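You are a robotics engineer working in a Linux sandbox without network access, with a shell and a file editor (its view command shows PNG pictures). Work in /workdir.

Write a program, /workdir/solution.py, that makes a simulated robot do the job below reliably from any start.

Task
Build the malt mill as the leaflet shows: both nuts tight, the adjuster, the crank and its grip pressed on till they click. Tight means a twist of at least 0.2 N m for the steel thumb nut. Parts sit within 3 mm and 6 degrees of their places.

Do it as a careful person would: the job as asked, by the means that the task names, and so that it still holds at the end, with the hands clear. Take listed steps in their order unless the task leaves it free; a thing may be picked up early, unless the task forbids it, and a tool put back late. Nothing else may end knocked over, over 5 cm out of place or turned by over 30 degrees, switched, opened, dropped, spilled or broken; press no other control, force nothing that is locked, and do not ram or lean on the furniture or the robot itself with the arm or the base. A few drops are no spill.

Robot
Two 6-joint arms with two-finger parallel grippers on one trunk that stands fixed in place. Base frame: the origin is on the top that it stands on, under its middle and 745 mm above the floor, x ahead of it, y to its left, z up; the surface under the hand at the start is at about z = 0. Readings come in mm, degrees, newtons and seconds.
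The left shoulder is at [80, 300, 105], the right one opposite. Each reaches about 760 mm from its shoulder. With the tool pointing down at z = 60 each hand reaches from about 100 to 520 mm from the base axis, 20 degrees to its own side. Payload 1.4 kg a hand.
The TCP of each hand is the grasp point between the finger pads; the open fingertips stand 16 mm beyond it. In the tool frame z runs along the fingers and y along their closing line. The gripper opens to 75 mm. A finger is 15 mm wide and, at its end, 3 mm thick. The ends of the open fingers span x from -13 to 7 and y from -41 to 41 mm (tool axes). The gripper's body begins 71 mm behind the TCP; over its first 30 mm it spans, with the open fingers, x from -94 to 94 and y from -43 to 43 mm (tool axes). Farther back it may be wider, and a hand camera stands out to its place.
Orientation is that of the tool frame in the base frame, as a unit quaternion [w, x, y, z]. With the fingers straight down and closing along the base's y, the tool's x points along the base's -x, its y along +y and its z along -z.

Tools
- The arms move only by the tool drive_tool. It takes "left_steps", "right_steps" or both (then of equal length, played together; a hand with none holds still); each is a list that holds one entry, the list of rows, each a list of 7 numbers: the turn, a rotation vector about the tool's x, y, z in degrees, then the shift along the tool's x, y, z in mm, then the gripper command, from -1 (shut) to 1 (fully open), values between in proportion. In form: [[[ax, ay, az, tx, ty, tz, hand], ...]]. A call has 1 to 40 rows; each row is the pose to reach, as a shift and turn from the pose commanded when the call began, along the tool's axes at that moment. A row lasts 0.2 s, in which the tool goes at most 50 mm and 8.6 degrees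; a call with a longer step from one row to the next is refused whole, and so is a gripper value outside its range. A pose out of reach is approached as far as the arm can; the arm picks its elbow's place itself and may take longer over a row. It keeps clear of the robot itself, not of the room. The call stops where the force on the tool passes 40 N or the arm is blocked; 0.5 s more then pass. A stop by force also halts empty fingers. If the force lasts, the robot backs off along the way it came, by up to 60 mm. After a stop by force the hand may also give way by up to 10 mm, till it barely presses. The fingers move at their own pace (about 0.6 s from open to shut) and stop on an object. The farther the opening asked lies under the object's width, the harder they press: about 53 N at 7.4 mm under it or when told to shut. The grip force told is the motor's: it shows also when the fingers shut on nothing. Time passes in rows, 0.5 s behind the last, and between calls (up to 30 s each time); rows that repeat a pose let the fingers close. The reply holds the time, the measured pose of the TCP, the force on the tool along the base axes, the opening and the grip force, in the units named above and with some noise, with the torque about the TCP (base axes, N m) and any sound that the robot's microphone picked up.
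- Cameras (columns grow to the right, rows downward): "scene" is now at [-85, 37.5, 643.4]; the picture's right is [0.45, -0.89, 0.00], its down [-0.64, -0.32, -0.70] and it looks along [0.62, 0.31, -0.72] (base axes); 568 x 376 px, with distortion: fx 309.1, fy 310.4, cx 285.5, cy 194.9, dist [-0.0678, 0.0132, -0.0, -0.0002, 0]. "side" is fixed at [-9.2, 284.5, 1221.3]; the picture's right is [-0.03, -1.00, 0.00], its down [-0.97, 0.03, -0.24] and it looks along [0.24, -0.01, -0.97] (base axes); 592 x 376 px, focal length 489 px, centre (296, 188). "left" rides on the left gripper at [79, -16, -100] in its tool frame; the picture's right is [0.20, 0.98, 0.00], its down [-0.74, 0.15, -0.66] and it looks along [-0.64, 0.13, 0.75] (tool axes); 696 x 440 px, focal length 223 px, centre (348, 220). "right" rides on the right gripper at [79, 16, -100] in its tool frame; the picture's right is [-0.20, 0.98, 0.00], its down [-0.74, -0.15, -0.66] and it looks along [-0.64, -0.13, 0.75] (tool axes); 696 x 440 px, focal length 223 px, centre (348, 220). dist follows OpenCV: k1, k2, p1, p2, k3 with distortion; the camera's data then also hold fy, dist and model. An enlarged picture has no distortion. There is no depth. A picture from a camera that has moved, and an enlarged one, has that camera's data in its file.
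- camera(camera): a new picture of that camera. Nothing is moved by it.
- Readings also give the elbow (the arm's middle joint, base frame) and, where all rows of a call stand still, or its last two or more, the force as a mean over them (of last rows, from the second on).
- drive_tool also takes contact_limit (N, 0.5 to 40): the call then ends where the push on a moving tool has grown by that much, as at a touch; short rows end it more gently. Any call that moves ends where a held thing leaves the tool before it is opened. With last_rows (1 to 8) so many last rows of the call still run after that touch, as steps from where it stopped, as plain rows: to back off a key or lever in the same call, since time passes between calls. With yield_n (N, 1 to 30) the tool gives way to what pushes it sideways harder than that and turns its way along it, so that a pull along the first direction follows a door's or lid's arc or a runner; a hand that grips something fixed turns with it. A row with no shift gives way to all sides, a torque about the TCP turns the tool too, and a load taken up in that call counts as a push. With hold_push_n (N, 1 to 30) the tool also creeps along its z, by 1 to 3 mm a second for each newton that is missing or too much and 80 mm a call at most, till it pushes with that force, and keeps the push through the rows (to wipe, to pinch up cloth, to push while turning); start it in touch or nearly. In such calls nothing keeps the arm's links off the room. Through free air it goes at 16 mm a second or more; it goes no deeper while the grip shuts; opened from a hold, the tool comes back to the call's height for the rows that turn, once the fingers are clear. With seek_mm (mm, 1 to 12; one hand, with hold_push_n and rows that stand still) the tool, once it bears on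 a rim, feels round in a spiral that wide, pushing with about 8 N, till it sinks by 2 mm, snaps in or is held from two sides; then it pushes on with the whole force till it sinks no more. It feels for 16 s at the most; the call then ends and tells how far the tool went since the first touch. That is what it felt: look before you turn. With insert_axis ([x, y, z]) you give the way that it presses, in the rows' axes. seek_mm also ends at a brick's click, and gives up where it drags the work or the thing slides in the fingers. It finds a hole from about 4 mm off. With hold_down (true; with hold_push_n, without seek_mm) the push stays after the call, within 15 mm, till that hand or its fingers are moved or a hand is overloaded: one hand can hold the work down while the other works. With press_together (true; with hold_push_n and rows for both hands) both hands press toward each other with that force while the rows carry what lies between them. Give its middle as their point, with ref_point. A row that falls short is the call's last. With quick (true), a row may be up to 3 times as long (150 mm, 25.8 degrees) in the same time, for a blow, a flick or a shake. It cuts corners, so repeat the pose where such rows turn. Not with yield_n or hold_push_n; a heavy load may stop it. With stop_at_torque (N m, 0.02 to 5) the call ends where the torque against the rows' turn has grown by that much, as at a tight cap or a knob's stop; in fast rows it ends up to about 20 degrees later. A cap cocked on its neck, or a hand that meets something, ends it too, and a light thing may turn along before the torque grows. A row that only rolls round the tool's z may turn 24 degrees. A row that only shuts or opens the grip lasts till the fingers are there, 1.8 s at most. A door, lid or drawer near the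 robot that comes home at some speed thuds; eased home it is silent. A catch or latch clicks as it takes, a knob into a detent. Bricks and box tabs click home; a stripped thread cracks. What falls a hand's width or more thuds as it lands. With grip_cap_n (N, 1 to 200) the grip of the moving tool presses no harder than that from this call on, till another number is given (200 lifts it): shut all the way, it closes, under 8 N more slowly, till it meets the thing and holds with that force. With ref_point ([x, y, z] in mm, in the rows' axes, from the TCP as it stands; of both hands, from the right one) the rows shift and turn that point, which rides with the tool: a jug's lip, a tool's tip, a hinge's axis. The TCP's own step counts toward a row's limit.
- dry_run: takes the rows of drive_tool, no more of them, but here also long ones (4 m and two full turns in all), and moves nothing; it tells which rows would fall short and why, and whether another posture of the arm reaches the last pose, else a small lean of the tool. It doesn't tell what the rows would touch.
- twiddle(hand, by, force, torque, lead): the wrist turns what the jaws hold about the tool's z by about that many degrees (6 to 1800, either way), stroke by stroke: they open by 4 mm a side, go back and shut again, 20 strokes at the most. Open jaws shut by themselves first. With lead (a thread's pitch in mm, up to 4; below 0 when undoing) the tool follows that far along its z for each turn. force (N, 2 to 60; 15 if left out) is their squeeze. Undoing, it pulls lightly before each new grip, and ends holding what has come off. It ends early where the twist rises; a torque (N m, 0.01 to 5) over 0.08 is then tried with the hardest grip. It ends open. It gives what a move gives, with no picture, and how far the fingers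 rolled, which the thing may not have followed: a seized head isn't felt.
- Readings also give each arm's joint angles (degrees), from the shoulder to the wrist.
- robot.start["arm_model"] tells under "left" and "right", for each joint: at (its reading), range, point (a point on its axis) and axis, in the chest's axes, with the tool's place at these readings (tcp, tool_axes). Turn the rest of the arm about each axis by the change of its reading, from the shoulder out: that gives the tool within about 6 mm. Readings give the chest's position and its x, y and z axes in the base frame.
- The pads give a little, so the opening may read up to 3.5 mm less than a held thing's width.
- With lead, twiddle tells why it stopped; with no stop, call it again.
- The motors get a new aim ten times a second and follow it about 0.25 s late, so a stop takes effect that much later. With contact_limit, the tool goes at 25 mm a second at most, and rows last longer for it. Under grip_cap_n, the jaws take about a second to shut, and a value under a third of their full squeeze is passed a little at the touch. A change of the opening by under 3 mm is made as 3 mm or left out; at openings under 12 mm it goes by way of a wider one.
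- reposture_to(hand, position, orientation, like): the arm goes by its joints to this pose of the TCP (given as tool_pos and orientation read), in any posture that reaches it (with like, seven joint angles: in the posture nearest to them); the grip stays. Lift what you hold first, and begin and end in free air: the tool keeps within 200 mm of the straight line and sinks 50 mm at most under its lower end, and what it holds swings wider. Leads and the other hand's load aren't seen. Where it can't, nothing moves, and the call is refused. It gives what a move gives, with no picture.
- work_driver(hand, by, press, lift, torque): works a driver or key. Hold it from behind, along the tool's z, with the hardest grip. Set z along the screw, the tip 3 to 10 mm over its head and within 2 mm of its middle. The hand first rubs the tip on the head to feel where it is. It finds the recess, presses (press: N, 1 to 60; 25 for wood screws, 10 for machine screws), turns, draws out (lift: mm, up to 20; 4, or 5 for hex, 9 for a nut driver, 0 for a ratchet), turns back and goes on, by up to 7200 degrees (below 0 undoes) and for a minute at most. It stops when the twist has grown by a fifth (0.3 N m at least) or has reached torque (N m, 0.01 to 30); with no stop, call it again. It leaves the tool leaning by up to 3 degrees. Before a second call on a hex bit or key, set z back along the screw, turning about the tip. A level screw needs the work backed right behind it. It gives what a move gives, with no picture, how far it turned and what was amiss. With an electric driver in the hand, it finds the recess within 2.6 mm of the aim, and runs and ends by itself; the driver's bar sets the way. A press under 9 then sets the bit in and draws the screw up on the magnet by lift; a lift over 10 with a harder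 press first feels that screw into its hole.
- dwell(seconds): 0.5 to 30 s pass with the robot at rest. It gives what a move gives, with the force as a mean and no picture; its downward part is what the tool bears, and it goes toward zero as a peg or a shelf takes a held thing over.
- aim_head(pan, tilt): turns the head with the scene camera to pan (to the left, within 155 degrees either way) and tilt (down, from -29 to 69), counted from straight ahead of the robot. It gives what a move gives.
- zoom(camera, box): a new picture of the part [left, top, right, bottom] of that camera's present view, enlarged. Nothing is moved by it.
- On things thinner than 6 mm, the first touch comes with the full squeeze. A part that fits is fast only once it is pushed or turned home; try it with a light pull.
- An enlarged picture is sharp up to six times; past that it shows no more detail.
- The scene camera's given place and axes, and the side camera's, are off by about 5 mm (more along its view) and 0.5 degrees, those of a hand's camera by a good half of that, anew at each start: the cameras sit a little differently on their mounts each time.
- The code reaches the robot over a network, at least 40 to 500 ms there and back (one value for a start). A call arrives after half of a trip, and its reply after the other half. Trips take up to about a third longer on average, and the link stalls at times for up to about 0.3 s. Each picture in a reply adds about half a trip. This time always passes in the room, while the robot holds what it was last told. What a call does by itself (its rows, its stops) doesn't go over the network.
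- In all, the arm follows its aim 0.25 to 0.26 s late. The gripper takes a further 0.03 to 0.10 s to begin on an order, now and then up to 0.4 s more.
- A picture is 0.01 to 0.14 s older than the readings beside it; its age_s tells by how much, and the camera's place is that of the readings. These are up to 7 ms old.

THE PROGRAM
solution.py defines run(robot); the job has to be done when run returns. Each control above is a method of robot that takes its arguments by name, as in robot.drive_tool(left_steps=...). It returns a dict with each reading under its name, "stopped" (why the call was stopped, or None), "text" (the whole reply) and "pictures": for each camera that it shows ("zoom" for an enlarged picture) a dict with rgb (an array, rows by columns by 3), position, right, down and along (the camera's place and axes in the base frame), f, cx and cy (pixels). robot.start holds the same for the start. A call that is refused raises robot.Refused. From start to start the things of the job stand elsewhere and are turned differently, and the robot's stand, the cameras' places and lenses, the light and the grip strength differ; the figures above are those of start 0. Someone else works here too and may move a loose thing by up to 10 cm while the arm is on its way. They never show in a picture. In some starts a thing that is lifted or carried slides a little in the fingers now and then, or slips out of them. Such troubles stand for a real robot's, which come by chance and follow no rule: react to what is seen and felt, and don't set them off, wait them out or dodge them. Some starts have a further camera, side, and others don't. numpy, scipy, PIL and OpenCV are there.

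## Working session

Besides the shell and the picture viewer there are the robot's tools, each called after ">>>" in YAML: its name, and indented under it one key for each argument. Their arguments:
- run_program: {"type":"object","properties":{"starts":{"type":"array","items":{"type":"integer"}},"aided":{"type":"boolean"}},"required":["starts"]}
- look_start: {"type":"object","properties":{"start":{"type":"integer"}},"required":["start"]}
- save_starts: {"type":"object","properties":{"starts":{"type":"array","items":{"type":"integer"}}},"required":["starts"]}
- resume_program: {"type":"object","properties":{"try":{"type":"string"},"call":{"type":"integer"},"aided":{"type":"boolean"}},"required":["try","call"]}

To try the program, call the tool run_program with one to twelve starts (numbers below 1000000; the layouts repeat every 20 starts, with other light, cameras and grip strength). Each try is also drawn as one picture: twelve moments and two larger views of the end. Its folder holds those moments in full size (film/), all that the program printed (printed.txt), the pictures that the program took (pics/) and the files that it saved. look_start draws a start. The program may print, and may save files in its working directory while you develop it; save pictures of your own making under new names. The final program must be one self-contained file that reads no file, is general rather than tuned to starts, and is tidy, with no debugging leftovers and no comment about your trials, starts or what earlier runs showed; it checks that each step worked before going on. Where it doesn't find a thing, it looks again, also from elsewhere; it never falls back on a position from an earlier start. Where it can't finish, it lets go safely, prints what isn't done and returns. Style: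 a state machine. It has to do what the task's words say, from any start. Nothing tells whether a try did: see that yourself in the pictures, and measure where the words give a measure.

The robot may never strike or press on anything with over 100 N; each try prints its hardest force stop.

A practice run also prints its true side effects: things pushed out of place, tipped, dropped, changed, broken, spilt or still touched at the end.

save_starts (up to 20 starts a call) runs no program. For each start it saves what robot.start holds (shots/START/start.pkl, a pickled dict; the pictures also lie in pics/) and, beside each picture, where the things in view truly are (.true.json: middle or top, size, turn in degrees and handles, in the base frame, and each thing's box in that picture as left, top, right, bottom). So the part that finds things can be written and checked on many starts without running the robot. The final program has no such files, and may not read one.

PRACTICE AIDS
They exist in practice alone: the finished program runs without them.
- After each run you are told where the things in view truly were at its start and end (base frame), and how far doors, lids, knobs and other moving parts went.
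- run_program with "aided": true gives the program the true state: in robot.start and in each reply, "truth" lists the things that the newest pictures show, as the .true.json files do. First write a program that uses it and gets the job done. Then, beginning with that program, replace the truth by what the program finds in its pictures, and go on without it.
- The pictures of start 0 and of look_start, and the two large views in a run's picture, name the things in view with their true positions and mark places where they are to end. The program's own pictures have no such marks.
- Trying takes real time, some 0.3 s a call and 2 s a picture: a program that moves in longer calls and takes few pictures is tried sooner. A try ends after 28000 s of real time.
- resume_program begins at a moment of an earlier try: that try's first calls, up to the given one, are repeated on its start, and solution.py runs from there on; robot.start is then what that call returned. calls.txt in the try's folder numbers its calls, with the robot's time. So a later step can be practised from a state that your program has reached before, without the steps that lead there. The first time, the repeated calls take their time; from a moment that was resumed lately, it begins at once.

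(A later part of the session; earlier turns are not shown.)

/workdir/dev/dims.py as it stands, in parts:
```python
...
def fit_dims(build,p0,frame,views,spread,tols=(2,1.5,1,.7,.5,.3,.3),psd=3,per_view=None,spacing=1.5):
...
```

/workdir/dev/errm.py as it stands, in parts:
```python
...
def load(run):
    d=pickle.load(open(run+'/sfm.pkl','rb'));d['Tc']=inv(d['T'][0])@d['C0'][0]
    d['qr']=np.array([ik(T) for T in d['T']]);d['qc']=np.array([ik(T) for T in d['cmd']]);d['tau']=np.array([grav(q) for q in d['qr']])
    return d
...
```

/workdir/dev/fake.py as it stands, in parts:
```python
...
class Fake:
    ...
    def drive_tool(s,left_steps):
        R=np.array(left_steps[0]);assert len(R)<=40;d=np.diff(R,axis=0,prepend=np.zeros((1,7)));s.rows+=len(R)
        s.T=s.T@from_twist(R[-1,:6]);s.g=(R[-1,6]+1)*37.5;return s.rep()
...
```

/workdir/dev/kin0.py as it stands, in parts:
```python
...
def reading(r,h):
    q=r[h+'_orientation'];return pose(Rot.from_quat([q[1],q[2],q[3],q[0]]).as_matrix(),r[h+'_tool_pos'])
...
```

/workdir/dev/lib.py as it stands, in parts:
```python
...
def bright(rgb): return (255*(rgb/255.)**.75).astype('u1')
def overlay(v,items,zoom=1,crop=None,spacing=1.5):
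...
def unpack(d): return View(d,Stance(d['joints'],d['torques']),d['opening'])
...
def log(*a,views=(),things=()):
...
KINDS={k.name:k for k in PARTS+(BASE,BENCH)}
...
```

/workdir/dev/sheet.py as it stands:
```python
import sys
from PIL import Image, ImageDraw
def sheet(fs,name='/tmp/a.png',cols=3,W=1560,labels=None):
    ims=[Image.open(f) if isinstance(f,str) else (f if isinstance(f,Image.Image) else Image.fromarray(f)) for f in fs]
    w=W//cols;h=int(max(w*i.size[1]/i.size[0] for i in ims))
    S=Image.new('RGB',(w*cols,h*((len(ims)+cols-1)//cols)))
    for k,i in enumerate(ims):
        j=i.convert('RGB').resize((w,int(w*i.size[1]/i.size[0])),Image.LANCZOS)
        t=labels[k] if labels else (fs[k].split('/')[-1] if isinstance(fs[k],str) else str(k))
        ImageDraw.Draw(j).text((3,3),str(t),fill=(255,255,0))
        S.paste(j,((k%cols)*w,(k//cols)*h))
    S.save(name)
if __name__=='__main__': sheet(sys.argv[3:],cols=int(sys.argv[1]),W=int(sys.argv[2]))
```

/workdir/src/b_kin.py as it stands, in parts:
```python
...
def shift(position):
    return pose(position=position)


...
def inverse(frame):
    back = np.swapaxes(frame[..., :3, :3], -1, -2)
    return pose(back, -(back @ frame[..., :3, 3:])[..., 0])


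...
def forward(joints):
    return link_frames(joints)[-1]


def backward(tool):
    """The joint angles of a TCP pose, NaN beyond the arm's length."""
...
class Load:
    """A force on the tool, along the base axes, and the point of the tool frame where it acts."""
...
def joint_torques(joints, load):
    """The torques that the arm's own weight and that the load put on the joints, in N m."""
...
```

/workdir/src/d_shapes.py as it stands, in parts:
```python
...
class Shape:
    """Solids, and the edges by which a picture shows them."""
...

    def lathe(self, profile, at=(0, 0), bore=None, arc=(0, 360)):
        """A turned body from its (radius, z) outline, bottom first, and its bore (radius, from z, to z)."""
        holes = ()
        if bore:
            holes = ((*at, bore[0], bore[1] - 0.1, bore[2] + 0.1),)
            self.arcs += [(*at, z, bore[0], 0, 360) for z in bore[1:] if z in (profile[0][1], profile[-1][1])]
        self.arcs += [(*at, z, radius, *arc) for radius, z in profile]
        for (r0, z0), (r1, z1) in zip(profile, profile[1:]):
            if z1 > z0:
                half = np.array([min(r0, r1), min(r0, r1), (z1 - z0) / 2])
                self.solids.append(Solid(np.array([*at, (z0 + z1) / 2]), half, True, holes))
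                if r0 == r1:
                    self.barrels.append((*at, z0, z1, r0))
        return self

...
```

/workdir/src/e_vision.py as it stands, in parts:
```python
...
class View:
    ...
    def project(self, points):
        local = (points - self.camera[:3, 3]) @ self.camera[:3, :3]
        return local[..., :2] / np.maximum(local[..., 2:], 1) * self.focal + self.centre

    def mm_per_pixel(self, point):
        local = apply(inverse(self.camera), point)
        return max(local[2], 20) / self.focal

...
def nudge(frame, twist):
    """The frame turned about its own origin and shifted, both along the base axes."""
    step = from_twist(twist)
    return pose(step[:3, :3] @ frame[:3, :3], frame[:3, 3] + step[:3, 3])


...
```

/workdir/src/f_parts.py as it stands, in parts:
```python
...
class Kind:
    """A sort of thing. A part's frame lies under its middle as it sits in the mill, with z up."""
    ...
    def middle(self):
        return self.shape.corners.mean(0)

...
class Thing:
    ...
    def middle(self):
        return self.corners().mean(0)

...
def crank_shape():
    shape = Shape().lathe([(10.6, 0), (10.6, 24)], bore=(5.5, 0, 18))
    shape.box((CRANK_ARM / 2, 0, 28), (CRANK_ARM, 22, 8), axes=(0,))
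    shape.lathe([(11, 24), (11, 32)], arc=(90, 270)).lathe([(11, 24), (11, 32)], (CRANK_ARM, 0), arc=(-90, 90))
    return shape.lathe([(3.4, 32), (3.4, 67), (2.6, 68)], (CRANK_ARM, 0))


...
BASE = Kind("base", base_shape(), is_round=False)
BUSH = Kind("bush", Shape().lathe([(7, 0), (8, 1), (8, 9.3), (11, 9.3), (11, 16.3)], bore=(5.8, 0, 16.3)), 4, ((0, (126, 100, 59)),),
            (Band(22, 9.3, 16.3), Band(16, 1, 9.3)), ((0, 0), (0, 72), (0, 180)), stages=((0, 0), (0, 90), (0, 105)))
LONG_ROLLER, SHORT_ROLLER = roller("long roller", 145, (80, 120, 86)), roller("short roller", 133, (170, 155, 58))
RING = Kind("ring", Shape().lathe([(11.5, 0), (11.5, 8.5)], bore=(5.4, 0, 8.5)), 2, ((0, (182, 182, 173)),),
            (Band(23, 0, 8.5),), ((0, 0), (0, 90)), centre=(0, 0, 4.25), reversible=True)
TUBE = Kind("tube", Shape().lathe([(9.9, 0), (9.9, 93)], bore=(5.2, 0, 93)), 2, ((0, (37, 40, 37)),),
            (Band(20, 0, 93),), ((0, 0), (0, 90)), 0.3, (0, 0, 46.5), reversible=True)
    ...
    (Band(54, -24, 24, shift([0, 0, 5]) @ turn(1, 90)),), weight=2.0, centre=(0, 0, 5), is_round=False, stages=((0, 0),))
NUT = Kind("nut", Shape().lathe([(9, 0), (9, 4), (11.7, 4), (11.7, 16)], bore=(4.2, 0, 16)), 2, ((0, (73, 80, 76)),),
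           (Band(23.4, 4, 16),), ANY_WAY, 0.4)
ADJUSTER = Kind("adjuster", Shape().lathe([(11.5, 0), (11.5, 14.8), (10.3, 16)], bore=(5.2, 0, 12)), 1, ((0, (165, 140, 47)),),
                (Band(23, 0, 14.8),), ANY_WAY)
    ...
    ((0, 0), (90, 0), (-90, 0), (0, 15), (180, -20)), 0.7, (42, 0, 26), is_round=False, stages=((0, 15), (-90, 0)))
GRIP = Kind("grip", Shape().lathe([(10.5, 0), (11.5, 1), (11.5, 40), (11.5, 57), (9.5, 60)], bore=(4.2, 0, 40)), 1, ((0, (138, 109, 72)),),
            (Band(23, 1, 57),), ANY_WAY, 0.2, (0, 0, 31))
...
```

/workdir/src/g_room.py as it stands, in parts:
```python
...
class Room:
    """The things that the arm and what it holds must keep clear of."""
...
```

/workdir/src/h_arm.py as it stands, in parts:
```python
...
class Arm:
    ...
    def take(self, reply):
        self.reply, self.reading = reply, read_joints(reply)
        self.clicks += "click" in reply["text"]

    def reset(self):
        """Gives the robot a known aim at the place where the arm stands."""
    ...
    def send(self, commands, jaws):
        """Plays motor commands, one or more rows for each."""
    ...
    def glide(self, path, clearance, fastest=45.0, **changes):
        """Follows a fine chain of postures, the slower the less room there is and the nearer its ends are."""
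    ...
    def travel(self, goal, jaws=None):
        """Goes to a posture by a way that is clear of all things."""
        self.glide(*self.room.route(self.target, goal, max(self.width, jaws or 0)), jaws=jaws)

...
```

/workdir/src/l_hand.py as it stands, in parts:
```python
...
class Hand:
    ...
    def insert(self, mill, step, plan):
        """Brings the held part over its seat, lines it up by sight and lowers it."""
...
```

View /tmp/a.png

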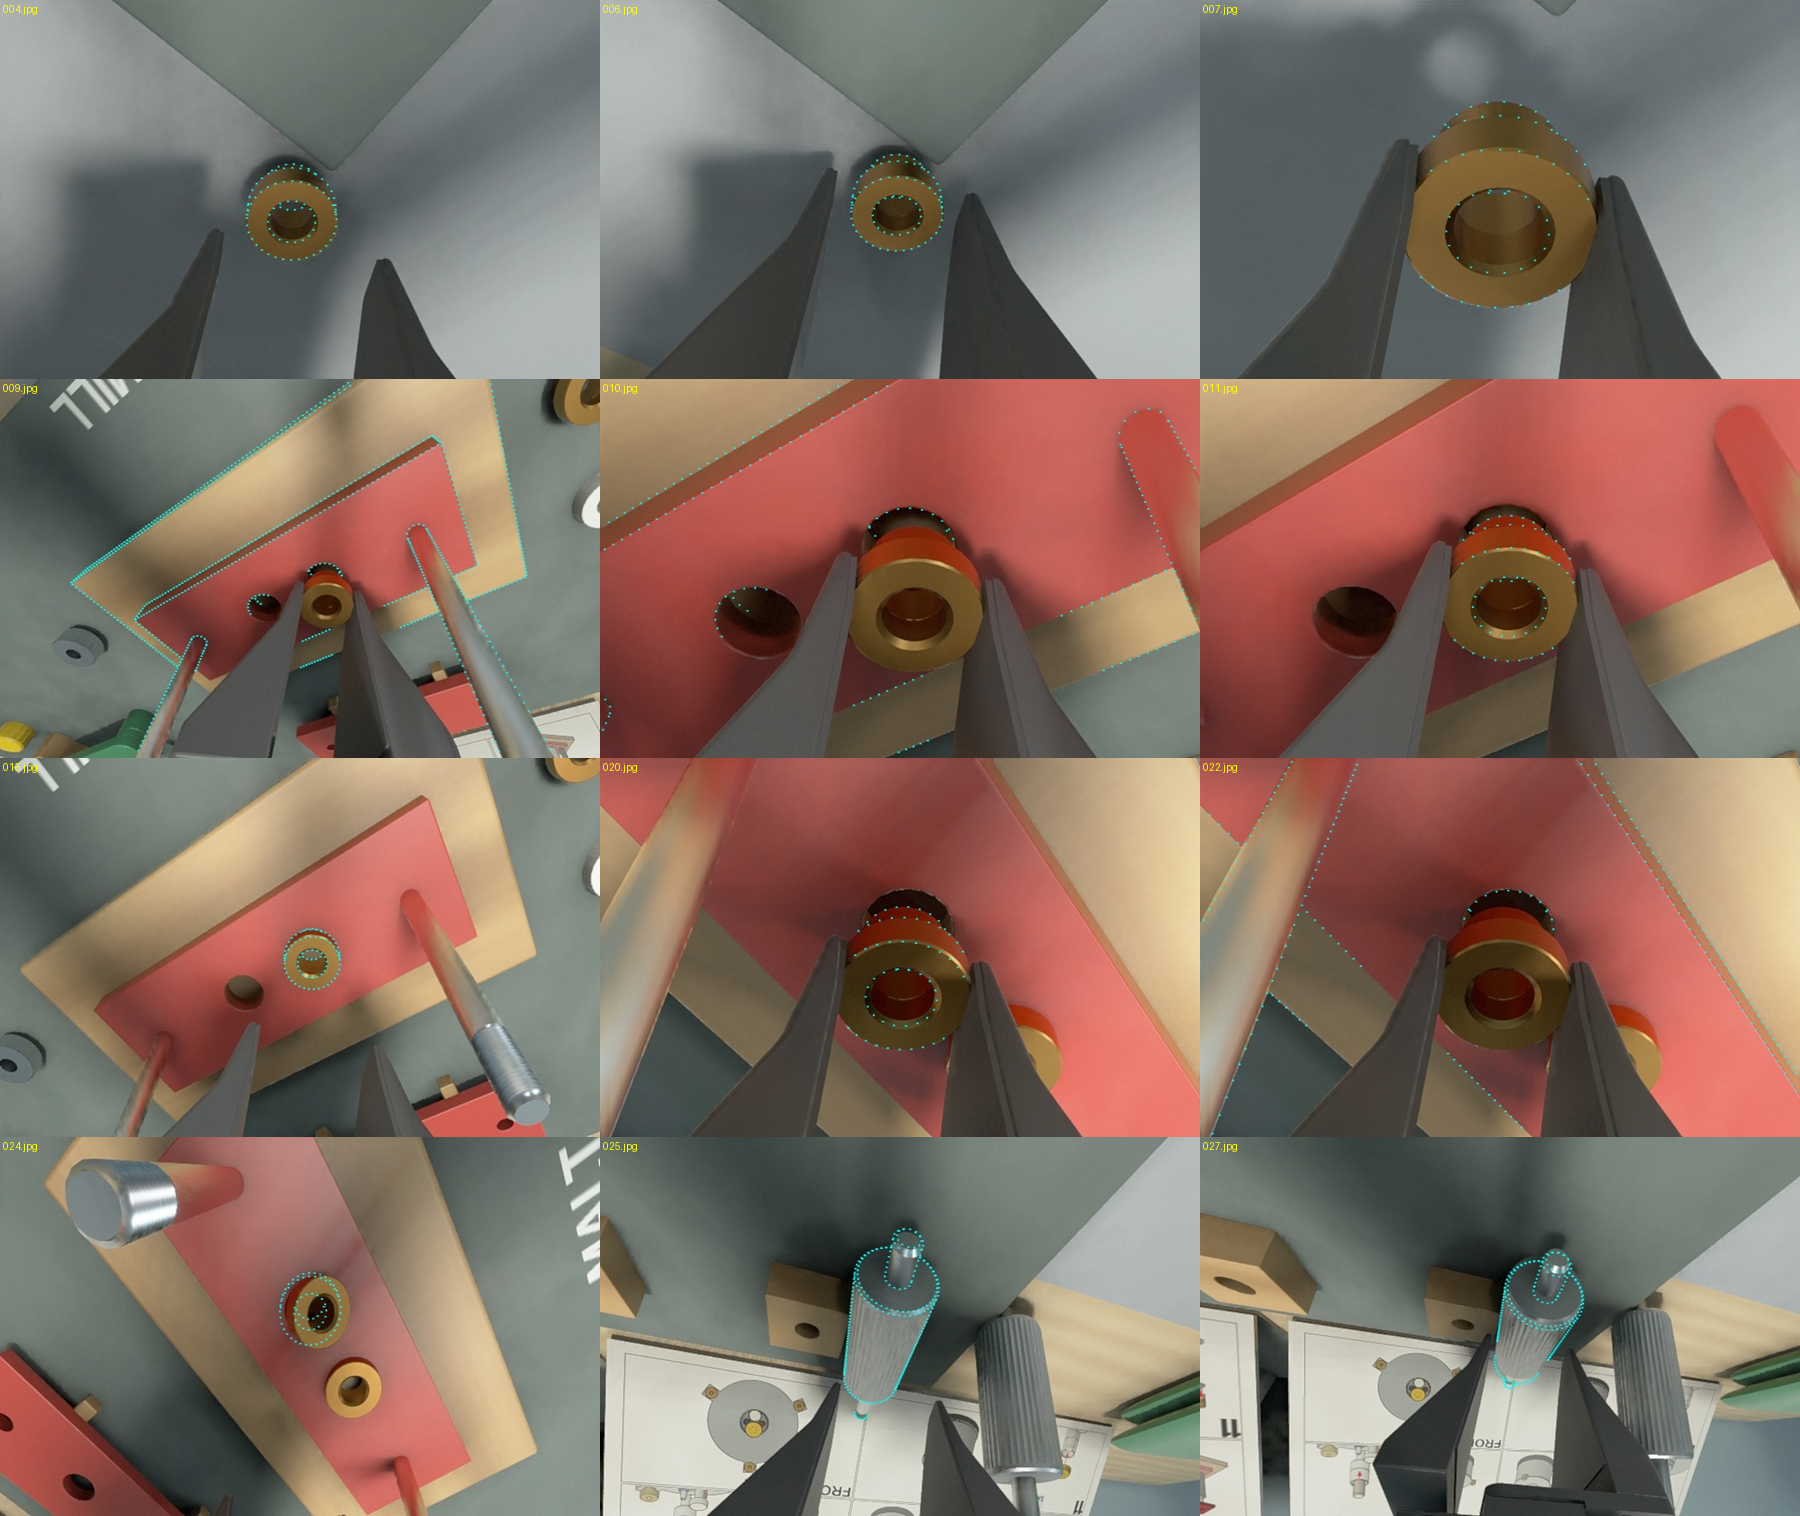

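```bash
cd /workdir && cat > dev/e6.py <<'EOF'
import sys;sys.path.insert(0,'/workdir/dev')
from lib import *
def run(robot):
    room=Room();arm=Arm(robot,room);out=[];rng=np.random.default_rng(1)
    box=lambda c,s:Thing(Kind('x',Shape().box((0,0,0),s)),shift(c))
    room.things=[box((400,350,85),(600,1200,170)),box((680,300,300),(200,1500,600))]+TRUNK
    arm.reset();up=arm.target+[0,-13,-7,-2,0,0];arm.glide(np.linspace(arm.target,up,10),np.full(10,20.),jaws=SHUT)
    for n,q in enumerate((np.array([0,-15,90,55,90,0.]),np.array([-40,25,45,70,70,60.]),np.array([-30,-25,95,50,60,-50.]))):
        arm.travel(q)
        def go(d,rows,tag):
            arm.send(list(np.linspace(arm.aim,arm.aim+d,rows+1)[1:])+[arm.aim+d],[0]*(rows+1));out.append((n,tag,arm.aim.copy(),arm.reading.copy(),np.array(arm.reply['left_tool_pos'])))
        for side in (1,-1):
            go(side*np.full(6,1.5),6,'ramp')
            for k in range(8): go(side*np.full(6,.1),1,'small')
            for k in range(2): go(side*np.full(6,1.),6,'slow')
        for k in range(20): go(rng.normal(0,.35,6),2,'rand')
    pickle.dump(out,open('fr.pkl','wb'))
EOF
cat > solution.py <<'EOF'
import sys;sys.path.insert(0,'/workdir/dev')
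import e6
def run(robot): e6.run(robot)
EOF
```

```text
(no output)
```

>>> run_program:
  starts: [4,7]
  aided: true

```text
start 4: the program ran to its end; ended at 178 s after 131 calls; force stops 0; side effects: none; picture: runs/014_start4/film.png
truly, at the start (base frame, mm): bronze bush middle [201.0, 704.0, 8.0], turned -104.0 degrees; bronze bush middle [303.0, 452.0, 20.0], turned 117.0 degrees; bronze bush middle [287.0, 676.0, 20.0], turned 103.0 degrees; bronze bush middle [297.0, 633.0, 20.0], turned 64.0 degrees; long drive roller middle [477.0, 645.0, 28.0], turned 97.0 degrees; short idler roller middle [448.0, 699.0, 66.0], turned -28.0 degrees; white thrust ring middle [404.0, 479.0, 17.0], turned 121.0 degrees; black spacer tube middle [470.0, 150.0, 59.0], turned -90.0 degrees; white thrust ring middle [355.0, 460.0, 17.0], turned -68.0 degrees; black spacer tube middle [470.0, 80.0, 59.0], turned -90.0 degrees; red end plate middle [460.0, 320.0, 27.0], turned -90.0 degrees; steel thumb nut middle [292.0, 172.0, 20.0], turned -104.0 degrees; steel thumb nut middle [411.0, 112.0, 20.0], turned 103.0 degrees; yellow gap adjuster middle [330.0, 20.0, 20.0], turned -143.0 degrees; green crank middle [370.0, 80.0, 46.0], turned 90.0 degrees; wooden crank grip middle [208.0, 70.0, 24.0], turned 176.0 degrees
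truly, at the end (base frame, mm): bronze bush middle [201.0, 704.0, 8.0], turned -104.0 degrees; bronze bush middle [303.0, 452.0, 20.0], turned 117.0 degrees; bronze bush middle [287.0, 676.0, 20.0], turned 103.0 degrees; bronze bush middle [297.0, 633.0, 20.0], turned 64.0 degrees; long drive roller middle [477.0, 645.0, 28.0], turned 97.0 degrees; short idler roller middle [448.0, 699.0, 66.0], turned -28.0 degrees; white thrust ring middle [404.0, 479.0, 17.0], turned 121.0 degrees; black spacer tube middle [470.0, 150.0, 59.0], turned -90.0 degrees; white thrust ring middle [355.0, 460.0, 17.0], turned -68.0 degrees; black spacer tube middle [470.0, 80.0, 59.0], turned -90.0 degrees; red end plate middle [460.0, 320.0, 27.0], turned -90.0 degrees; steel thumb nut middle [292.0, 172.0, 20.0], turned -104.0 degrees; steel thumb nut middle [411.0, 112.0, 20.0], turned 103.0 degrees; yellow gap adjuster middle [330.0, 20.0, 20.0], turned -143.0 degrees; green crank middle [370.0, 80.0, 46.0], turned 90.0 degrees; wooden crank grip middle [208.0, 70.0, 24.0], turned 176.0 degrees

start 7: the program ran to its end; ended at 188 s after 131 calls; force stops 0; side effects: none; picture: runs/014_start7/film.png
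truly, at the start (base frame, mm): bronze bush middle [234.0, 468.0, 20.0], turned -127.0 degrees; bronze bush middle [394.0, 711.0, 8.0], turned 47.0 degrees; bronze bush middle [394.0, 526.0, 20.0], turned 22.0 degrees; bronze bush middle [217.0, 335.0, 20.0], turned 28.0 degrees; long drive roller middle [521.0, 484.0, 28.0], turned -24.0 degrees; short idler roller middle [430.0, 735.0, 16.0], turned -30.0 degrees; white thrust ring middle [345.0, 559.0, 17.0], turned -17.0 degrees; black spacer tube middle [470.0, 150.0, 59.0], turned -90.0 degrees; white thrust ring middle [278.0, 677.0, 17.0], turned 82.0 degrees; black spacer tube middle [470.0, 80.0, 59.0], turned -90.0 degrees; red end plate middle [460.0, 320.0, 27.0], turned -90.0 degrees; steel thumb nut middle [278.0, 164.0, 20.0], turned 71.0 degrees; steel thumb nut middle [278.0, 81.0, 20.0], turned -36.0 degrees; yellow gap adjuster middle [312.0, 40.0, 20.0], turned 90.0 degrees; green crank middle [394.0, 155.0, 23.0], turned 122.0 degrees; wooden crank grip middle [150.0, 121.0, 12.0], turned -46.0 degrees
truly, at the end (base frame, mm): bronze bush middle [234.0, 468.0, 20.0], turned -127.0 degrees; bronze bush middle [394.0, 711.0, 8.0], turned 47.0 degrees; bronze bush middle [394.0, 526.0, 20.0], turned 22.0 degrees; bronze bush middle [217.0, 335.0, 20.0], turned 28.0 degrees; long drive roller middle [521.0, 484.0, 28.0], turned -24.0 degrees; short idler roller middle [430.0, 735.0, 16.0], turned -30.0 degrees; white thrust ring middle [345.0, 559.0, 17.0], turned -17.0 degrees; black spacer tube middle [470.0, 150.0, 59.0], turned -90.0 degrees; white thrust ring middle [278.0, 677.0, 17.0], turned 82.0 degrees; black spacer tube middle [470.0, 80.0, 59.0], turned -90.0 degrees; red end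 plate middle [460.0, 320.0, 27.0], turned -90.0 degrees; steel thumb nut middle [278.0, 164.0, 20.0], turned 71.0 degrees; steel thumb nut middle [278.0, 81.0, 20.0], turned -36.0 degrees; yellow gap adjuster middle [312.0, 40.0, 20.0], turned 90.0 degrees; green crank middle [394.0, 155.0, 23.0], turned 122.0 degrees; wooden crank grip middle [150.0, 121.0, 12.0], turned -46.0 degrees
```

```bash
cd /workdir/dev && python -c "
from lib import *
for s in (4,7):
    D=pickle.load(open('../runs/014_start%d/fr.pkl'%s,'rb'))
    for n in range(3):
        d=[x for x in D if x[0]==n];print('start',s,'posture',n,'torque',joint_torques(d[0][3],Load())[0])
        L=np.array([x[2]-x[3] for x in d])
        for j in range(6):
            if n==0 or j in(1,2): print(' j%d'%(j+1),' '.join('%3d'%round(100*x) for x in L[:22,j]),'| rand %d %d'%(100*L[22:,j].min(),100*L[22:,j].max()))
"
```

```text
start 4 posture 0 torque [ 0.    3.62  5.57  1.03 -0.01 -0.  ]
 j1  -1   4   4   7  29  18  27  28  27  12  33 -22  12   5  37  17   7  -6 -10 -21   9  -9 | rand -27 25
 j2   3  13   9  23  32   3  15   0  12  19  45 -10   1  -8 -22  -2 -14 -25 -15 -28 -11 -42 | rand -28 30
 j3  11  -4 -10 -11 -24   0 -36  10  -9  -9 -26 -30 -31 -32  14  -4  -2  -1   4  11  12  33 | rand -64 15
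 j4   4  19   6  22  20   3  25 -15   5  16  15 -35  -7 -18 -30  -5 -21 -10   5 -16 -19 -58 | rand -24 18
 j5  11  13   8  12  40  21  31  21  22   9  28 -39   9   3  32  12   2  -2 -30 -39 -10  10 | rand -28 38
 j6  30  -1   1  10  20  30  40  10  10  30  40 -30  30  19  20  10   0  -9 -20 -30   0 -10 | rand -29 17
start 4 posture 1 torque [0.   8.69 5.19 0.83 0.12 0.  ]
 j2  60  42  16  28  33  29   5  23  -3  32  42   8   7  29  16  12   3  31  25  18   7  73 | rand 4 71
 j3 -124 -48  -1 -56 -58 -70   3 -59  13 -71 -57 -65 -50 -92 -33 -57 -65 -68 -46 -56 -47 -195 | rand -151 52
start 4 posture 2 torque [0.   2.17 5.47 1.13 0.12 0.  ]
 j2  17  27  26  25  27  33  39  48  50  36  76  25  33  35  31  25  14   8  13   0  24   4 | rand -5 56
 j3 -29 -30 -17 -28 -25 -28 -38 -27 -19 -49 -40 -57 -60 -41 -49 -29 -19 -31 -18   4 -20 -11 | rand -102 25
start 7 posture 0 torque [ 0.    3.6   5.57  1.03 -0.01 -0.  ]
 j1  -9 -33  -5  -3   1   5   1  18  21  29  18  -3 -10 -19 -18  -7   2  -4  -9 -20 -28  35 | rand -18 29
 j2  19  13  22   4  21 -26 -11   3  14  -4  26   0 -18 -23 -19 -28 -14 -19 -25 -25 -26 -36 | rand -38 28
 j3  14   3  -8   9 -17  24  18  -1 -29  20 -21 -22  11  24  12  11  -6  -7 -18  10 -12  12 | rand -53 32
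 j4  19  16  25  11  27  -4   3  12  33  -9  39  -7 -26 -27  -4 -16  -6 -10   3   2 -19 -45 | rand -71 29
 j5 -11 -28   7  12  20  -3  -1  31  39  21  41   2 -10 -31 -21 -21  19  -8  10 -20 -41  48 | rand -26 42
 j6 -10 -10   1  20  20   1  10  10  20   0  20 -20 -30 -20 -30 -30 -10 -11 -20 -20 -20  21 | rand -38 25
start 7 posture 1 torque [0.   8.72 5.15 0.83 0.12 0.  ]
 j2  14  30  26  45  45  26  43  40  53  37  37  38  25  16  49  45  57  49  42  20 -16  38 | rand -27 95
 j3  -8 -16 -46 -58 -77 -26 -86 -55 -72 -38 -31 -118   1  -8 -99 -50 -116 -60 -88  15 -27 -118 | rand -208 59
start 7 posture 2 torque [ 0.    2.16  5.46  1.13  0.12 -0.  ]
 j2  17  26  37  37  19  29  30  33  33  58  28   6  37  23  26  28  22  10  -1  22  28  -2 | rand -6 48
 j3   2  15  -5   4  19   0   5  -7  -3 -37 -14 -16 -37 -29 -25 -28 -27 -15 -14 -13 -40  19 | rand -76 26
```

```bash
cd /workdir && cat > dev/e6.py <<'EOF'
import sys;sys.path.insert(0,'/workdir/dev')
from lib import *
def run(robot):
    room=Room();arm=Arm(robot,room);out=[];rng=np.random.default_rng(1)
    box=lambda c,s:Thing(Kind('x',Shape().box((0,0,0),s)),shift(c))
    room.things=[box((400,350,85),(600,1200,170)),box((680,300,300),(200,1500,600))]+TRUNK
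    arm.reset();up=arm.target+[0,-13,-7,-2,0,0];arm.glide(np.linspace(arm.target,up,10),np.full(10,20.),jaws=SHUT)
    arm.travel(np.array([0,-15,90,55,90,0.]));f=open('log.txt','w')
    def rec(tag,r):
        arm.take(r);print(tag,np.array(r['left_tool_pos'])-forward(arm.aim)[:3,3],np.delete(r['left_joint angles'],2)-arm.aim,r['left_wrist_force'],file=f)
    rec('0',arm.reply);print(arm.reply['text'],file=f)
    for k in range(6): rec('dwell',robot.dwell(seconds=.5))
    for k in range(6): rec('zero1',robot.drive_tool(left_steps=[[[0,0,0,0,0,0,-1]]]))
    for k in range(6): rec('zero5',robot.drive_tool(left_steps=[[[0,0,0,0,0,0,-1]]*5]))
    for d,n in (([0,.2,0],1),([0,0,-.4],1),([0,0,-1],5)):
      for k in range(10):
        q=backward(shift(d)@forward(arm.aim));arm.send(np.linspace(arm.aim,q,n+1)[1:],[0]*n);rec(str(d),arm.reply)
      for k in range(2): rec('dwell',robot.dwell(seconds=.5))
EOF
```

```text
(no output)
```

>>> run_program:
  starts: [7]

```text
start 7: the program ran to its end; ended at 72 s after 57 calls; force stops 0; side effects: none; picture: runs/015_start7/film.png
truly, at the start (base frame, mm): bronze bush middle [234.0, 468.0, 20.0], turned -127.0 degrees; bronze bush middle [394.0, 711.0, 8.0], turned 47.0 degrees; bronze bush middle [394.0, 526.0, 20.0], turned 22.0 degrees; bronze bush middle [217.0, 335.0, 20.0], turned 28.0 degrees; long drive roller middle [521.0, 484.0, 28.0], turned -24.0 degrees; short idler roller middle [430.0, 735.0, 16.0], turned -30.0 degrees; white thrust ring middle [345.0, 559.0, 17.0], turned -17.0 degrees; black spacer tube middle [470.0, 150.0, 59.0], turned -90.0 degrees; white thrust ring middle [278.0, 677.0, 17.0], turned 82.0 degrees; black spacer tube middle [470.0, 80.0, 59.0], turned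 -90.0 degrees; red end plate middle [460.0, 320.0, 27.0], turned -90.0 degrees; steel thumb nut middle [278.0, 164.0, 20.0], turned 71.0 degrees; steel thumb nut middle [278.0, 81.0, 20.0], turned -36.0 degrees; yellow gap adjuster middle [312.0, 40.0, 20.0], turned 90.0 degrees; green crank middle [394.0, 155.0, 23.0], turned 122.0 degrees; wooden crank grip middle [150.0, 121.0, 12.0], turned -46.0 degrees
truly, at the end (base frame, mm): bronze bush middle [234.0, 468.0, 20.0], turned -127.0 degrees; bronze bush middle [394.0, 711.0, 8.0], turned 47.0 degrees; bronze bush middle [394.0, 526.0, 20.0], turned 22.0 degrees; bronze bush middle [217.0, 335.0, 20.0], turned 28.0 degrees; long drive roller middle [521.0, 484.0, 28.0], turned -24.0 degrees; short idler roller middle [430.0, 735.0, 16.0], turned -30.0 degrees; white thrust ring middle [345.0, 559.0, 17.0], turned -17.0 degrees; black spacer tube middle [470.0, 150.0, 59.0], turned -90.0 degrees; white thrust ring middle [278.0, 677.0, 17.0], turned 82.0 degrees; black spacer tube middle [470.0, 80.0, 59.0], turned -90.0 degrees; red end plate middle [460.0, 320.0, 27.0], turned -90.0 degrees; steel thumb nut middle [278.0, 164.0, 20.0], turned 71.0 degrees; steel thumb nut middle [278.0, 81.0, 20.0], turned -36.0 degrees; yellow gap adjuster middle [312.0, 40.0, 20.0], turned 90.0 degrees; green crank middle [394.0, 155.0, 23.0], turned 122.0 degrees; wooden crank grip middle [150.0, 121.0, 12.0], turned -46.0 degrees
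```

```bash
cd /workdir/runs/015_start7 && cat log.txt | tr -s ' '
```

```text
0 [-0.34 -0.4 -0.89] [ 0.1 0.07 -0.02 0.15 0. 0.1 ] [0.3, -0.1, 2.0]
time_s: 6.7
left_tool_pos: [388.6, 299.6, 295.3]
left_orientation: [0.427, 0.0, 0.904, 0.0]
left_wrist_force: [0.3, -0.1, 2.0]
left_wrist_torque: [0.01, 0.0, -0.05]
left_grip_width: 0.0
left_finger_force: 40.5
left_joint angles: [0.1, -15.2, 0.0, 89.9, 54.8, 90.0, 0.1]
left_elbow: [11.2, 299.9, 359.9]
right_tool_pos: [397.8, -297.2, 116.2]
right_orientation: [-0.01, 0.0, 1.0, 0.002]
right_wrist_force: [-0.4, 0.1, -0.5]
right_wrist_torque: [-0.02, -0.01, -0.02]
right_grip_width: 75.0
right_finger_force: 0.2
right_joint angles: [0.4, 25.7, 0.0, 75.1, 80.3, 89.8, 0.4]
right_elbow: [195.1, -299.1, 343.1]
left joints allow a turn about the tool's z of: [120.0, -120.0]
chest position: [-0.1, -0.1, 105.0]
chest axes: [[1.0, 0.0, 0.0], [0.0, 1.0, 0.0], [0.0, 0.0, 1.0]]
head pan, tilt: [32.5, 52.2]
dwell [-0.24 -0.3 -0.99] [ 0. 0.07 -0.02 0.15 0. 0. ] [-0.2, 1.1, 0.1]
dwell [-0.24 -0.3 -0.99] [ 0. 0.07 -0.02 0.15 0. 0. ] [0.4, -0.3, 0.0]
dwell [-0.34 -0.3 -0.99] [ 0. 0.07 -0.02 0.15 0. 0. ] [0.9, 0.7, 0.3]
dwell [-0.34 -0.3 -1.09] [ 0. 0.07 -0.02 0.15 0. 0. ] [1.0, -0.3, 0.1]
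dwell [-0.34 -0.3 -1.09] [ 0. 0.07 -0.02 0.15 0. 0. ] [-0.3, 0.3, 0.4]
dwell [-0.34 -0.3 -1.09] [ 0. 0.07 -0.02 0.15 0. 0. ] [-0.1, 0.1, 0.1]
zero1 [-0.34 -0.3 -1.09] [ 0. 0.07 -0.02 0.15 0. 0. ] [0.1, 0.6, -0.5]
zero1 [-0.34 -0.3 -1.09] [ 0. 0.07 -0.02 0.15 0. 0. ] [-0.4, 0.3, 0.4]
zero1 [-0.34 -0.3 -1.09] [ 0. 0.07 -0.02 0.15 0. 0. ] [0.7, 0.1, -0.5]
zero1 [-0.34 -0.3 -1.09] [ 0. 0.07 -0.02 0.15 0. 0. ] [0.3, 0.1, 0.7]
zero1 [-0.34 -0.3 -1.09] [ 0. 0.07 -0.02 0.15 0. 0. ] [-0.1, -0.6, 0.0]
zero1 [-0.34 -0.3 -1.09] [0. 0.07 0.08 0.15 0. 0. ] [-0.1, 0.0, 0.3]
zero5 [-0.34 -0.4 -1.19] [0. 0.07 0.08 0.15 0. 0. ] [0.3, 0.2, 1.1]
zero5 [-0.34 -0.4 -1.19] [0. 0.07 0.08 0.15 0. 0. ] [0.3, 0.5, 0.4]
zero5 [-0.34 -0.4 -1.19] [0. 0.07 0.08 0.15 0. 0. ] [0.2, 0.3, 0.1]
zero5 [-0.34 -0.4 -1.19] [0. 0.07 0.08 0.15 0. 0. ] [0.4, 0.1, 0.5]
zero5 [-0.34 -0.4 -1.19] [0. 0.07 0.08 0.15 0. 0. ] [1.1, 0.0, 0.4]
zero5 [-0.34 -0.4 -1.19] [0. 0.07 0.08 0.15 0. 0. ] [0.4, -0.5, 0.5]
[0, 0.2, 0] [-0.34 -0.2 -1.19] [0.05 0.07 0.08 0.15 0.04 0.03] [-0.3, -0.2, 0.0]
[0, 0.2, 0] [-0.34 -0.4 -1.19] [0.1 0.07 0.08 0.15 0.08 0.06] [-0.7, -0.1, 0.5]
[0, 0.2, 0] [-0.34 -0.6 -1.19] [0.15 0.07 0.08 0.15 0.12 0.1 ] [-0.1, -0.3, 0.4]
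[0, 0.2, 0] [-0.24 -0.4 -1.39] [0.1 0.07 0.08 0.15 0.16 0.13] [-0.4, 0.1, -0.6]
[0, 0.2, 0] [ 0.06 -0.1 -0.59] [ 0.15 0.07 -0.02 0.15 0.19 0.06] [-0.3, 0.2, -0.8]
[0, 0.2, 0] [-0.04 -0.5 -0.59] [ 0.2 0.07 -0.02 0.15 0.23 0.09] [-0.2, 1.3, 0.0]
[0, 0.2, 0] [-0.04 -0.7 -0.59] [ 0.25 0.07 -0.02 0.15 0.27 0.12] [-0.1, -0.3, 0.4]
[0, 0.2, 0] [-0.04 -0.9 -0.59] [ 0.3 0.07 -0.02 0.15 0.31 0.15] [0.8, 0.1, -1.0]
[0, 0.2, 0] [-0.04 -0.8 -0.49] [ 0.25 0.07 -0.02 0.15 0.25 0.09] [-0.5, -0.2, 0.9]
[0, 0.2, 0] [-0.14 -0.1 -0.59] [ 0.1 0.07 -0.02 0.15 0.09 -0.08] [0.0, -0.4, 0.4]
dwell [-0.14 -0.1 -0.59] [ 0.1 0.07 -0.12 0.15 0.09 -0.08] [0.0, 0.2, 0.3]
dwell [-0.14 -0.1 -0.59] [ 0.1 0.07 -0.12 0.15 0.09 -0.08] [0.3, 0.9, -0.6]
[0, 0, -0.4] [-0.04 -0.4 -0.59] [ 0.1 0.11 -0.05 0.14 0.09 0.02] [-0.1, -0.2, 0.2]
[0, 0, -0.4] [ 0.26 -0.7 -0.69] [ 0.2 0.16 -0.08 0.13 0.09 0.02] [-0.1, -0.2, -0.1]
[0, 0, -0.4] [ 0.46 -0.2 -0.59] [ 0.1 0.2 -0.12 0.12 0.09 -0.08] [0.8, 0.2, 1.9]
[0, 0, -0.4] [ 0.56 -0.4 -0.29] [ 0.1 0.24 -0.25 0.21 0.09 -0.08] [0.3, -0.1, 0.9]
[0, 0, -0.4] [ 0.46 -0.5 -0.69] [ 0.2 0.29 -0.18 0.2 0.09 0.02] [0.9, -0.1, 0.5]
[0, 0, -0.4] [ 0.36 -0.6 -1.09] [ 0.2 0.23 -0.11 0.19 0.09 0.02] [0.7, 0.2, 0.6]
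[0, 0, -0.4] [ 0.26 -0.6 -0.69] [ 0.2 0.27 -0.25 0.28 0.09 0.02] [1.3, 0.0, -0.3]
[0, 0, -0.4] [ 0.26 -0.6 -0.29] [ 0.2 0.31 -0.38 0.37 0.09 0.02] [0.2, -0.8, -0.1]
[0, 0, -0.4] [ 0.26 -0.7 -0.69] [ 0.2 0.26 -0.21 0.26 0.09 0.02] [0.6, -0.1, 1.1]
[0, 0, -0.4] [ 0.26 -0.7 -0.29] [ 0.2 0.3 -0.34 0.35 0.09 0.02] [0.7, 0.0, 0.3]
dwell [ 0.26 -0.7 -0.29] [ 0.2 0.3 -0.34 0.35 0.09 0.02] [0.4, 0.1, 0.5]
dwell [ 0.26 -0.7 -0.29] [ 0.2 0.3 -0.34 0.35 0.09 0.02] [1.0, 0.2, 0.4]
[0, 0, -1] [ 0.56 -0.2 -0.59] [ 0.1 0.4 -0.37 0.38 -0.01 -0.08] [0.0, 0.5, 1.0]
[0, 0, -1] [ 0.46 -0.4 -0.09] [ 0.1 0.31 -0.3 0.3 -0.01 -0.08] [0.3, 0.2, 0.7]
[0, 0, -1] [ 0.66 -0.1 -0.69] [ 0.1 0.31 -0.22 0.22 -0.01 -0.08] [0.4, 0.7, -0.2]
[0, 0, -1] [-0.04 -0.3 -0.79] [ 0.1 0.11 -0.05 0.15 0.09 -0.08] [0.0, 0.8, -0.1]
[0, 0, -1] [ 0.26 -0.1 -0.09] [ 0. 0.21 -0.27 0.27 -0.01 -0.08] [-0.2, -0.3, 0.4]
[0, 0, -1] [-0.04 -0.6 -0.49] [ 0.1 0.21 -0.19 0.19 0.09 -0.08] [0.1, 0.0, 0.5]
[0, 0, -1] [-0.24 -0.2 -0.99] [ 0. 0.11 -0.12 0.21 -0.01 -0.08] [-0.2, -0.5, 1.1]
[0, 0, -1] [ 0.26 -0.3 -1.49] [ 0.1 0.11 0.06 0.03 -0.01 -0.08] [0.1, 0.6, 0.1]
[0, 0, -1] [-0.04 -0.5 -1.19] [ 0.1 0.11 0.05 0.15 0.09 -0.08] [0.3, -0.3, 0.3]
[0, 0, -1] [ 0.16 -0.1 -0.69] [ 0. 0.21 -0.07 0.17 -0.01 -0.08] [0.2, -0.6, 0.6]
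dwell [ 0.16 -0.1 -0.69] [ 0. 0.21 -0.07 0.17 -0.01 -0.08] [0.1, -0.1, 0.9]
dwell [ 0.16 -0.1 -0.79] [ 0. 0.21 -0.07 0.17 -0.01 -0.08] [-0.2, -0.7, 0.4]
```

```bash
cd /workdir
cat >> dev/lib.py <<'EOF'
def load_ov(run,n):
    d,tool,cam,T,Bl=pickle.load(open('/workdir/runs/%s/ov/%03d.pkl'%(run,n),'rb'));v=unpack(d);v.tool,v.camera=tool,cam
    v.blockers=[Thing(KINDS[k],f) for k,f in Bl if k in KINDS];return v,[Thing(KINDS.get(k,BASE),f) for k,f in T]
EOF
cd dev && cat dims.py && python -c "
from lib import *
ims=[]
for n in (7,11,20,15):
    v,T=load_ov('013_start4',n);c=v.project(T[0].middle());h=17/v.mm_per_pixel(T[0].middle())
    ims.append(cv2.resize(cv2.getRectSubPix(bright(v.rgb),(int(2*h),int(2*h)),tuple(map(float,c))),(450,450),interpolation=cv2.INTER_CUBIC))
sheet(ims,cols=4,W=1800)"
```

```text
from lib import *
def cal_of(run):
    z,m,P=pickle.load(open(run+'/cal2.pkl','rb'));return Calibration(z,m)
def fit_dims(build,p0,frame,views,spread,tols=(2,1.5,1,.7,.5,.3,.3),psd=3,per_view=None,spacing=1.5):
    names=list(p0);x=np.array([p0[n] for n in names],float);x0=x.copy();f0=frame;n=len(x);nv=len(views)
    shifts=np.zeros((nv,6))
    for tol in tols:
        sh=build(**dict(zip(names,x)));N=n+6+6*nv;ev=[]
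        for i,v in enumerate(views):
            fr=nudge(frame,shifts[i]);eye=apply(inverse(fr),v.camera[:3,3]);P,W=sh.edges(eye,spacing)
            ok=~sh.hides(P,eye);Pw=apply(fr,P);ok&=v.shows(Pw)
            px=v.project(Pw);al=v.project(Pw+.1*W@fr[:3,:3].T)-px;sc=v.mm_per_pixel(fr[:3,3]);ok&=length(al)>.025/sc
            if ok.sum()<8: continue
            nr=(unit(al)@[[0,1],[-1,0]])[ok];J=np.zeros((ok.sum(),N));S=pixel_slopes(v,Pw[ok],nr,fr[:3,3]);J[:,n:n+6]=S;J[:,n+6+6*i:n+12+6*i]=S
            for k in range(n):
                for h in(1e-4,-1e-4):
                    y=x.copy();y[k]+=h;P2=build(**dict(zip(names,y))).edges(eye,spacing)[0]
                    if len(P2)==len(P): J[:,k]=((v.project(apply(fr,P2[ok]))-px[ok])*nr).sum(1)/h;break
            w=max(tol/sc,.7);ev.append((J,w,sc,*v.steps(px[ok],nr,int(max(2.5*w,5)))))
        pv=per_view if per_view is not None else [.06]*3+[.5]*3
        K=1/np.r_[np.full(n,psd),spread,np.tile(pv,nv)]**2;away=np.r_[x-x0,offset_from(frame,f0),shifts.ravel()];d=np.zeros(N)
        for it in range(6):
            H=np.diag(K);g=-K*away;sup=[]
            for J,w,sc,wh,cl in ev:
                m=cl*np.exp(-.5*((wh-(J@d)[:,None])/w)**2);r=np.arange(len(m));b=m.argmax(1);W=J.T*m[r,b]/max(.4*w,.15/sc)**2/3
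                H+=W@J;g+=W@wh[r,b];sup.append(m[r,b].mean())
            d=np.linalg.solve(H,g)
        x+=d[:n];frame=nudge(frame,d[n:n+6]);shifts+=d[n+6:].reshape(-1,6)
    sd=np.sqrt(np.diag(np.linalg.inv(H)))[:n]
    print(' '.join(f'{a}={b:.2f}({c:.2f})' for a,b,c in zip(names,x,sd)),'| pos',frame[:3,3],'z',frame[:3,2],'yaw %.1f'%heading(frame[:3,0]),'sup %.2f'%np.mean(sup),len(ev),'shift rms',shifts.std(0)[3:])
    return build(**dict(zip(names,x))),frame,shifts
```

View /tmp/a.png

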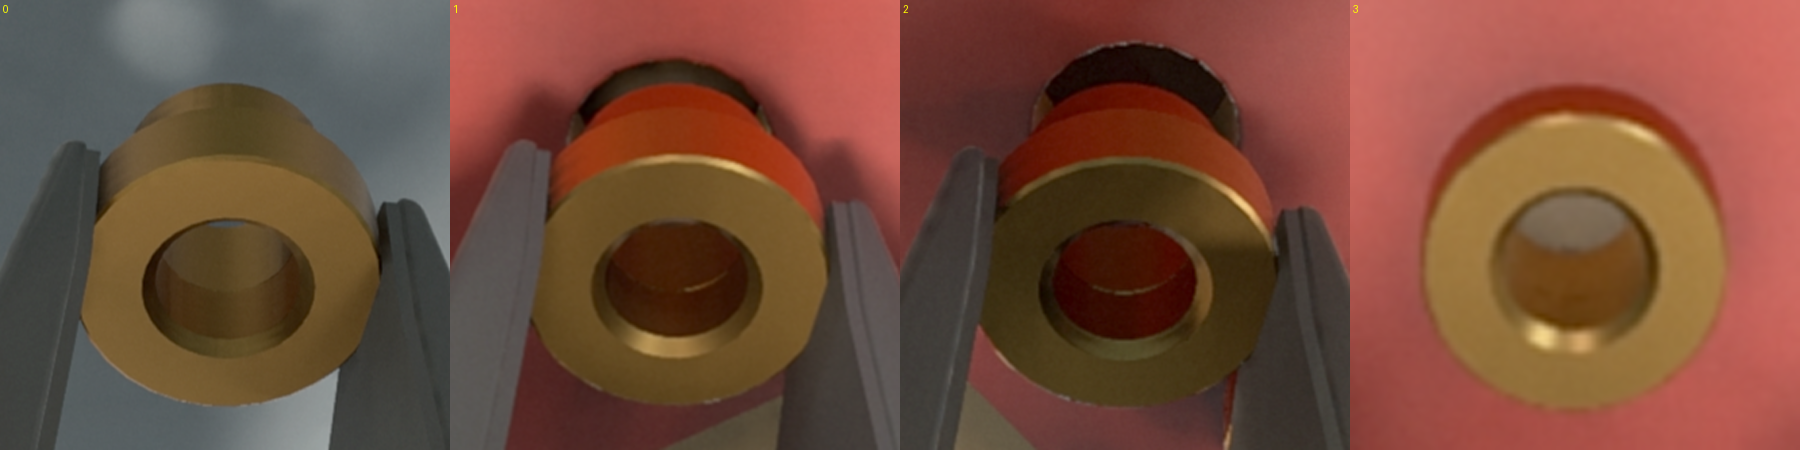

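```bash
cd /workdir && python - <<'EOF'
p='/workdir/src/d_shapes.py';s=open(p).read()
s=s.replace('''    def lathe(self, profile, at=(0, 0), bore=None, arc=(0, 360)):
        """A turned body from its (radius, z) outline, bottom first, and its bore (radius, from z, to z)."""
        holes = ()
        if bore:
            holes = ((*at, bore[0], bore[1] - 0.1, bore[2] + 0.1),)
            self.arcs += [(*at, z, bore[0], 0, 360) for z in bore[1:] if z in (profile[0][1], profile[-1][1])]
''','''    def lathe(self, profile, at=(0, 0), bore=(), arc=(0, 360)):
        """A turned body from the (radius, z) outlines of its outside and of its bore, bottom first."""
        holes = ()
        if bore:
            holes = ((*at, min(bore)[0], bore[0][1] - 0.1, bore[-1][1] + 0.1),)
            self.arcs += [(*at, z, radius, 0, 360) for radius, z in bore]
''')
open(p,'w').write(s)
p='/workdir/src/f_parts.py';s=open(p).read()
s=s.replace("bore=(5.5, 0, 18)","bore=[(5.5, 0), (5.5, 18)]").replace("bore=(5.8, 0, 16.3)","bore=[(5.2, 0), (5.2, 15.3), (6.2, 16.3)]").replace("bore=(5.4, 0, 8.5)","bore=[(5.4, 0), (5.4, 8.5)]").replace("bore=(5.2, 0, 93)","bore=[(5.2, 0), (5.2, 93)]").replace("bore=(4.2, 0, 16)","bore=[(4.2, 0), (4.2, 16)]").replace("bore=(5.2, 0, 12)","bore=[(5.2, 0), (5.2, 12)]").replace("bore=(4.2, 0, 40)","bore=[(4.2, 0), (4.2, 40)]")
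open(p,'w').write(s)
EOF
cd dev && cat > d4.py <<'EOF'
from lib import *
from dims import fit_dims
def joint_fit(run,ns,build,p0,pv=[2,2,2,2,2,2],which=0,**k):
    V=[];F=None
    for n in ns:
        v,T=load_ov(run,n)
        if F is None: F=T[which].frame
        m=F@inverse(T[which].frame);v.camera=m@v.camera;v.tool=m@v.tool;v.blockers=[Thing(b.kind,m@b.frame) for b in v.blockers];V.append(v)
    sh,fr,S=fit_dims(build,p0,F,V,[.01]*6,tols=(1,.7,.5,.3,.2,.15,.15),per_view=pv,spacing=.8,**k)
    return sh,fr,S,V
if __name__=='__main__':
    def b(r,H,f,bo,c,cb): return Shape().lathe([(r-cb,0),(r,cb),(r,H-f),(11,H-f),(11,H)],bore=[(bo,0),(bo,H-c),(bo+c,H)])
    sh,fr,S,V=joint_fit('013_start4',(4,5,6,7,8,11,15,16,17,18,19,20),b,dict(r=8,H=16.3,f=7,bo=5.2,c=1,cb=1));print(S)
    sheet([overlay(v,[(sh,nudge(fr,s))],2,1.2,.8) for v,s in list(zip(V,S))[2:8:1]],cols=3,W=1500)
EOF
python d4.py
```

```text
r=7.95(0.05) H=15.41(0.10) f=7.00(0.06) bo=5.21(0.01) c=1.03(0.02) cb=0.01(0.05) | pos [198.63 703.2    1.69] z [ 0. -0.  1.] yaw 117.8 sup 0.78 12 shift rms [0.25 0.35 0.75]
[[-0.14 -0.27 -0.    0.75 -1.03  3.37]
 [-0.01 -0.41 -0.    0.   -0.23  1.6 ]
 [-0.15 -0.87 -0.    0.21 -0.38  1.26]
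 [ 0.13 -1.24 -0.    0.03 -0.02  0.85]
 [-0.88 -0.75  0.    0.09 -0.11  1.01]
 [-0.37  0.12  0.    0.01 -0.11  1.  ]
 [ 0.19 -1.4  -0.    0.42 -0.01  0.39]
 [ 0.38 -1.38 -0.    0.5  -0.14  1.44]
 [ 0.13 -0.64 -0.   -0.19  0.45  0.53]
 [ 0.17 -0.9  -0.    0.14  0.27  0.68]
 [ 0.12 -1.35 -0.   -0.04  0.05  0.7 ]
 [ 1.05 -1.81 -0.01  0.22  0.11  1.04]]
```

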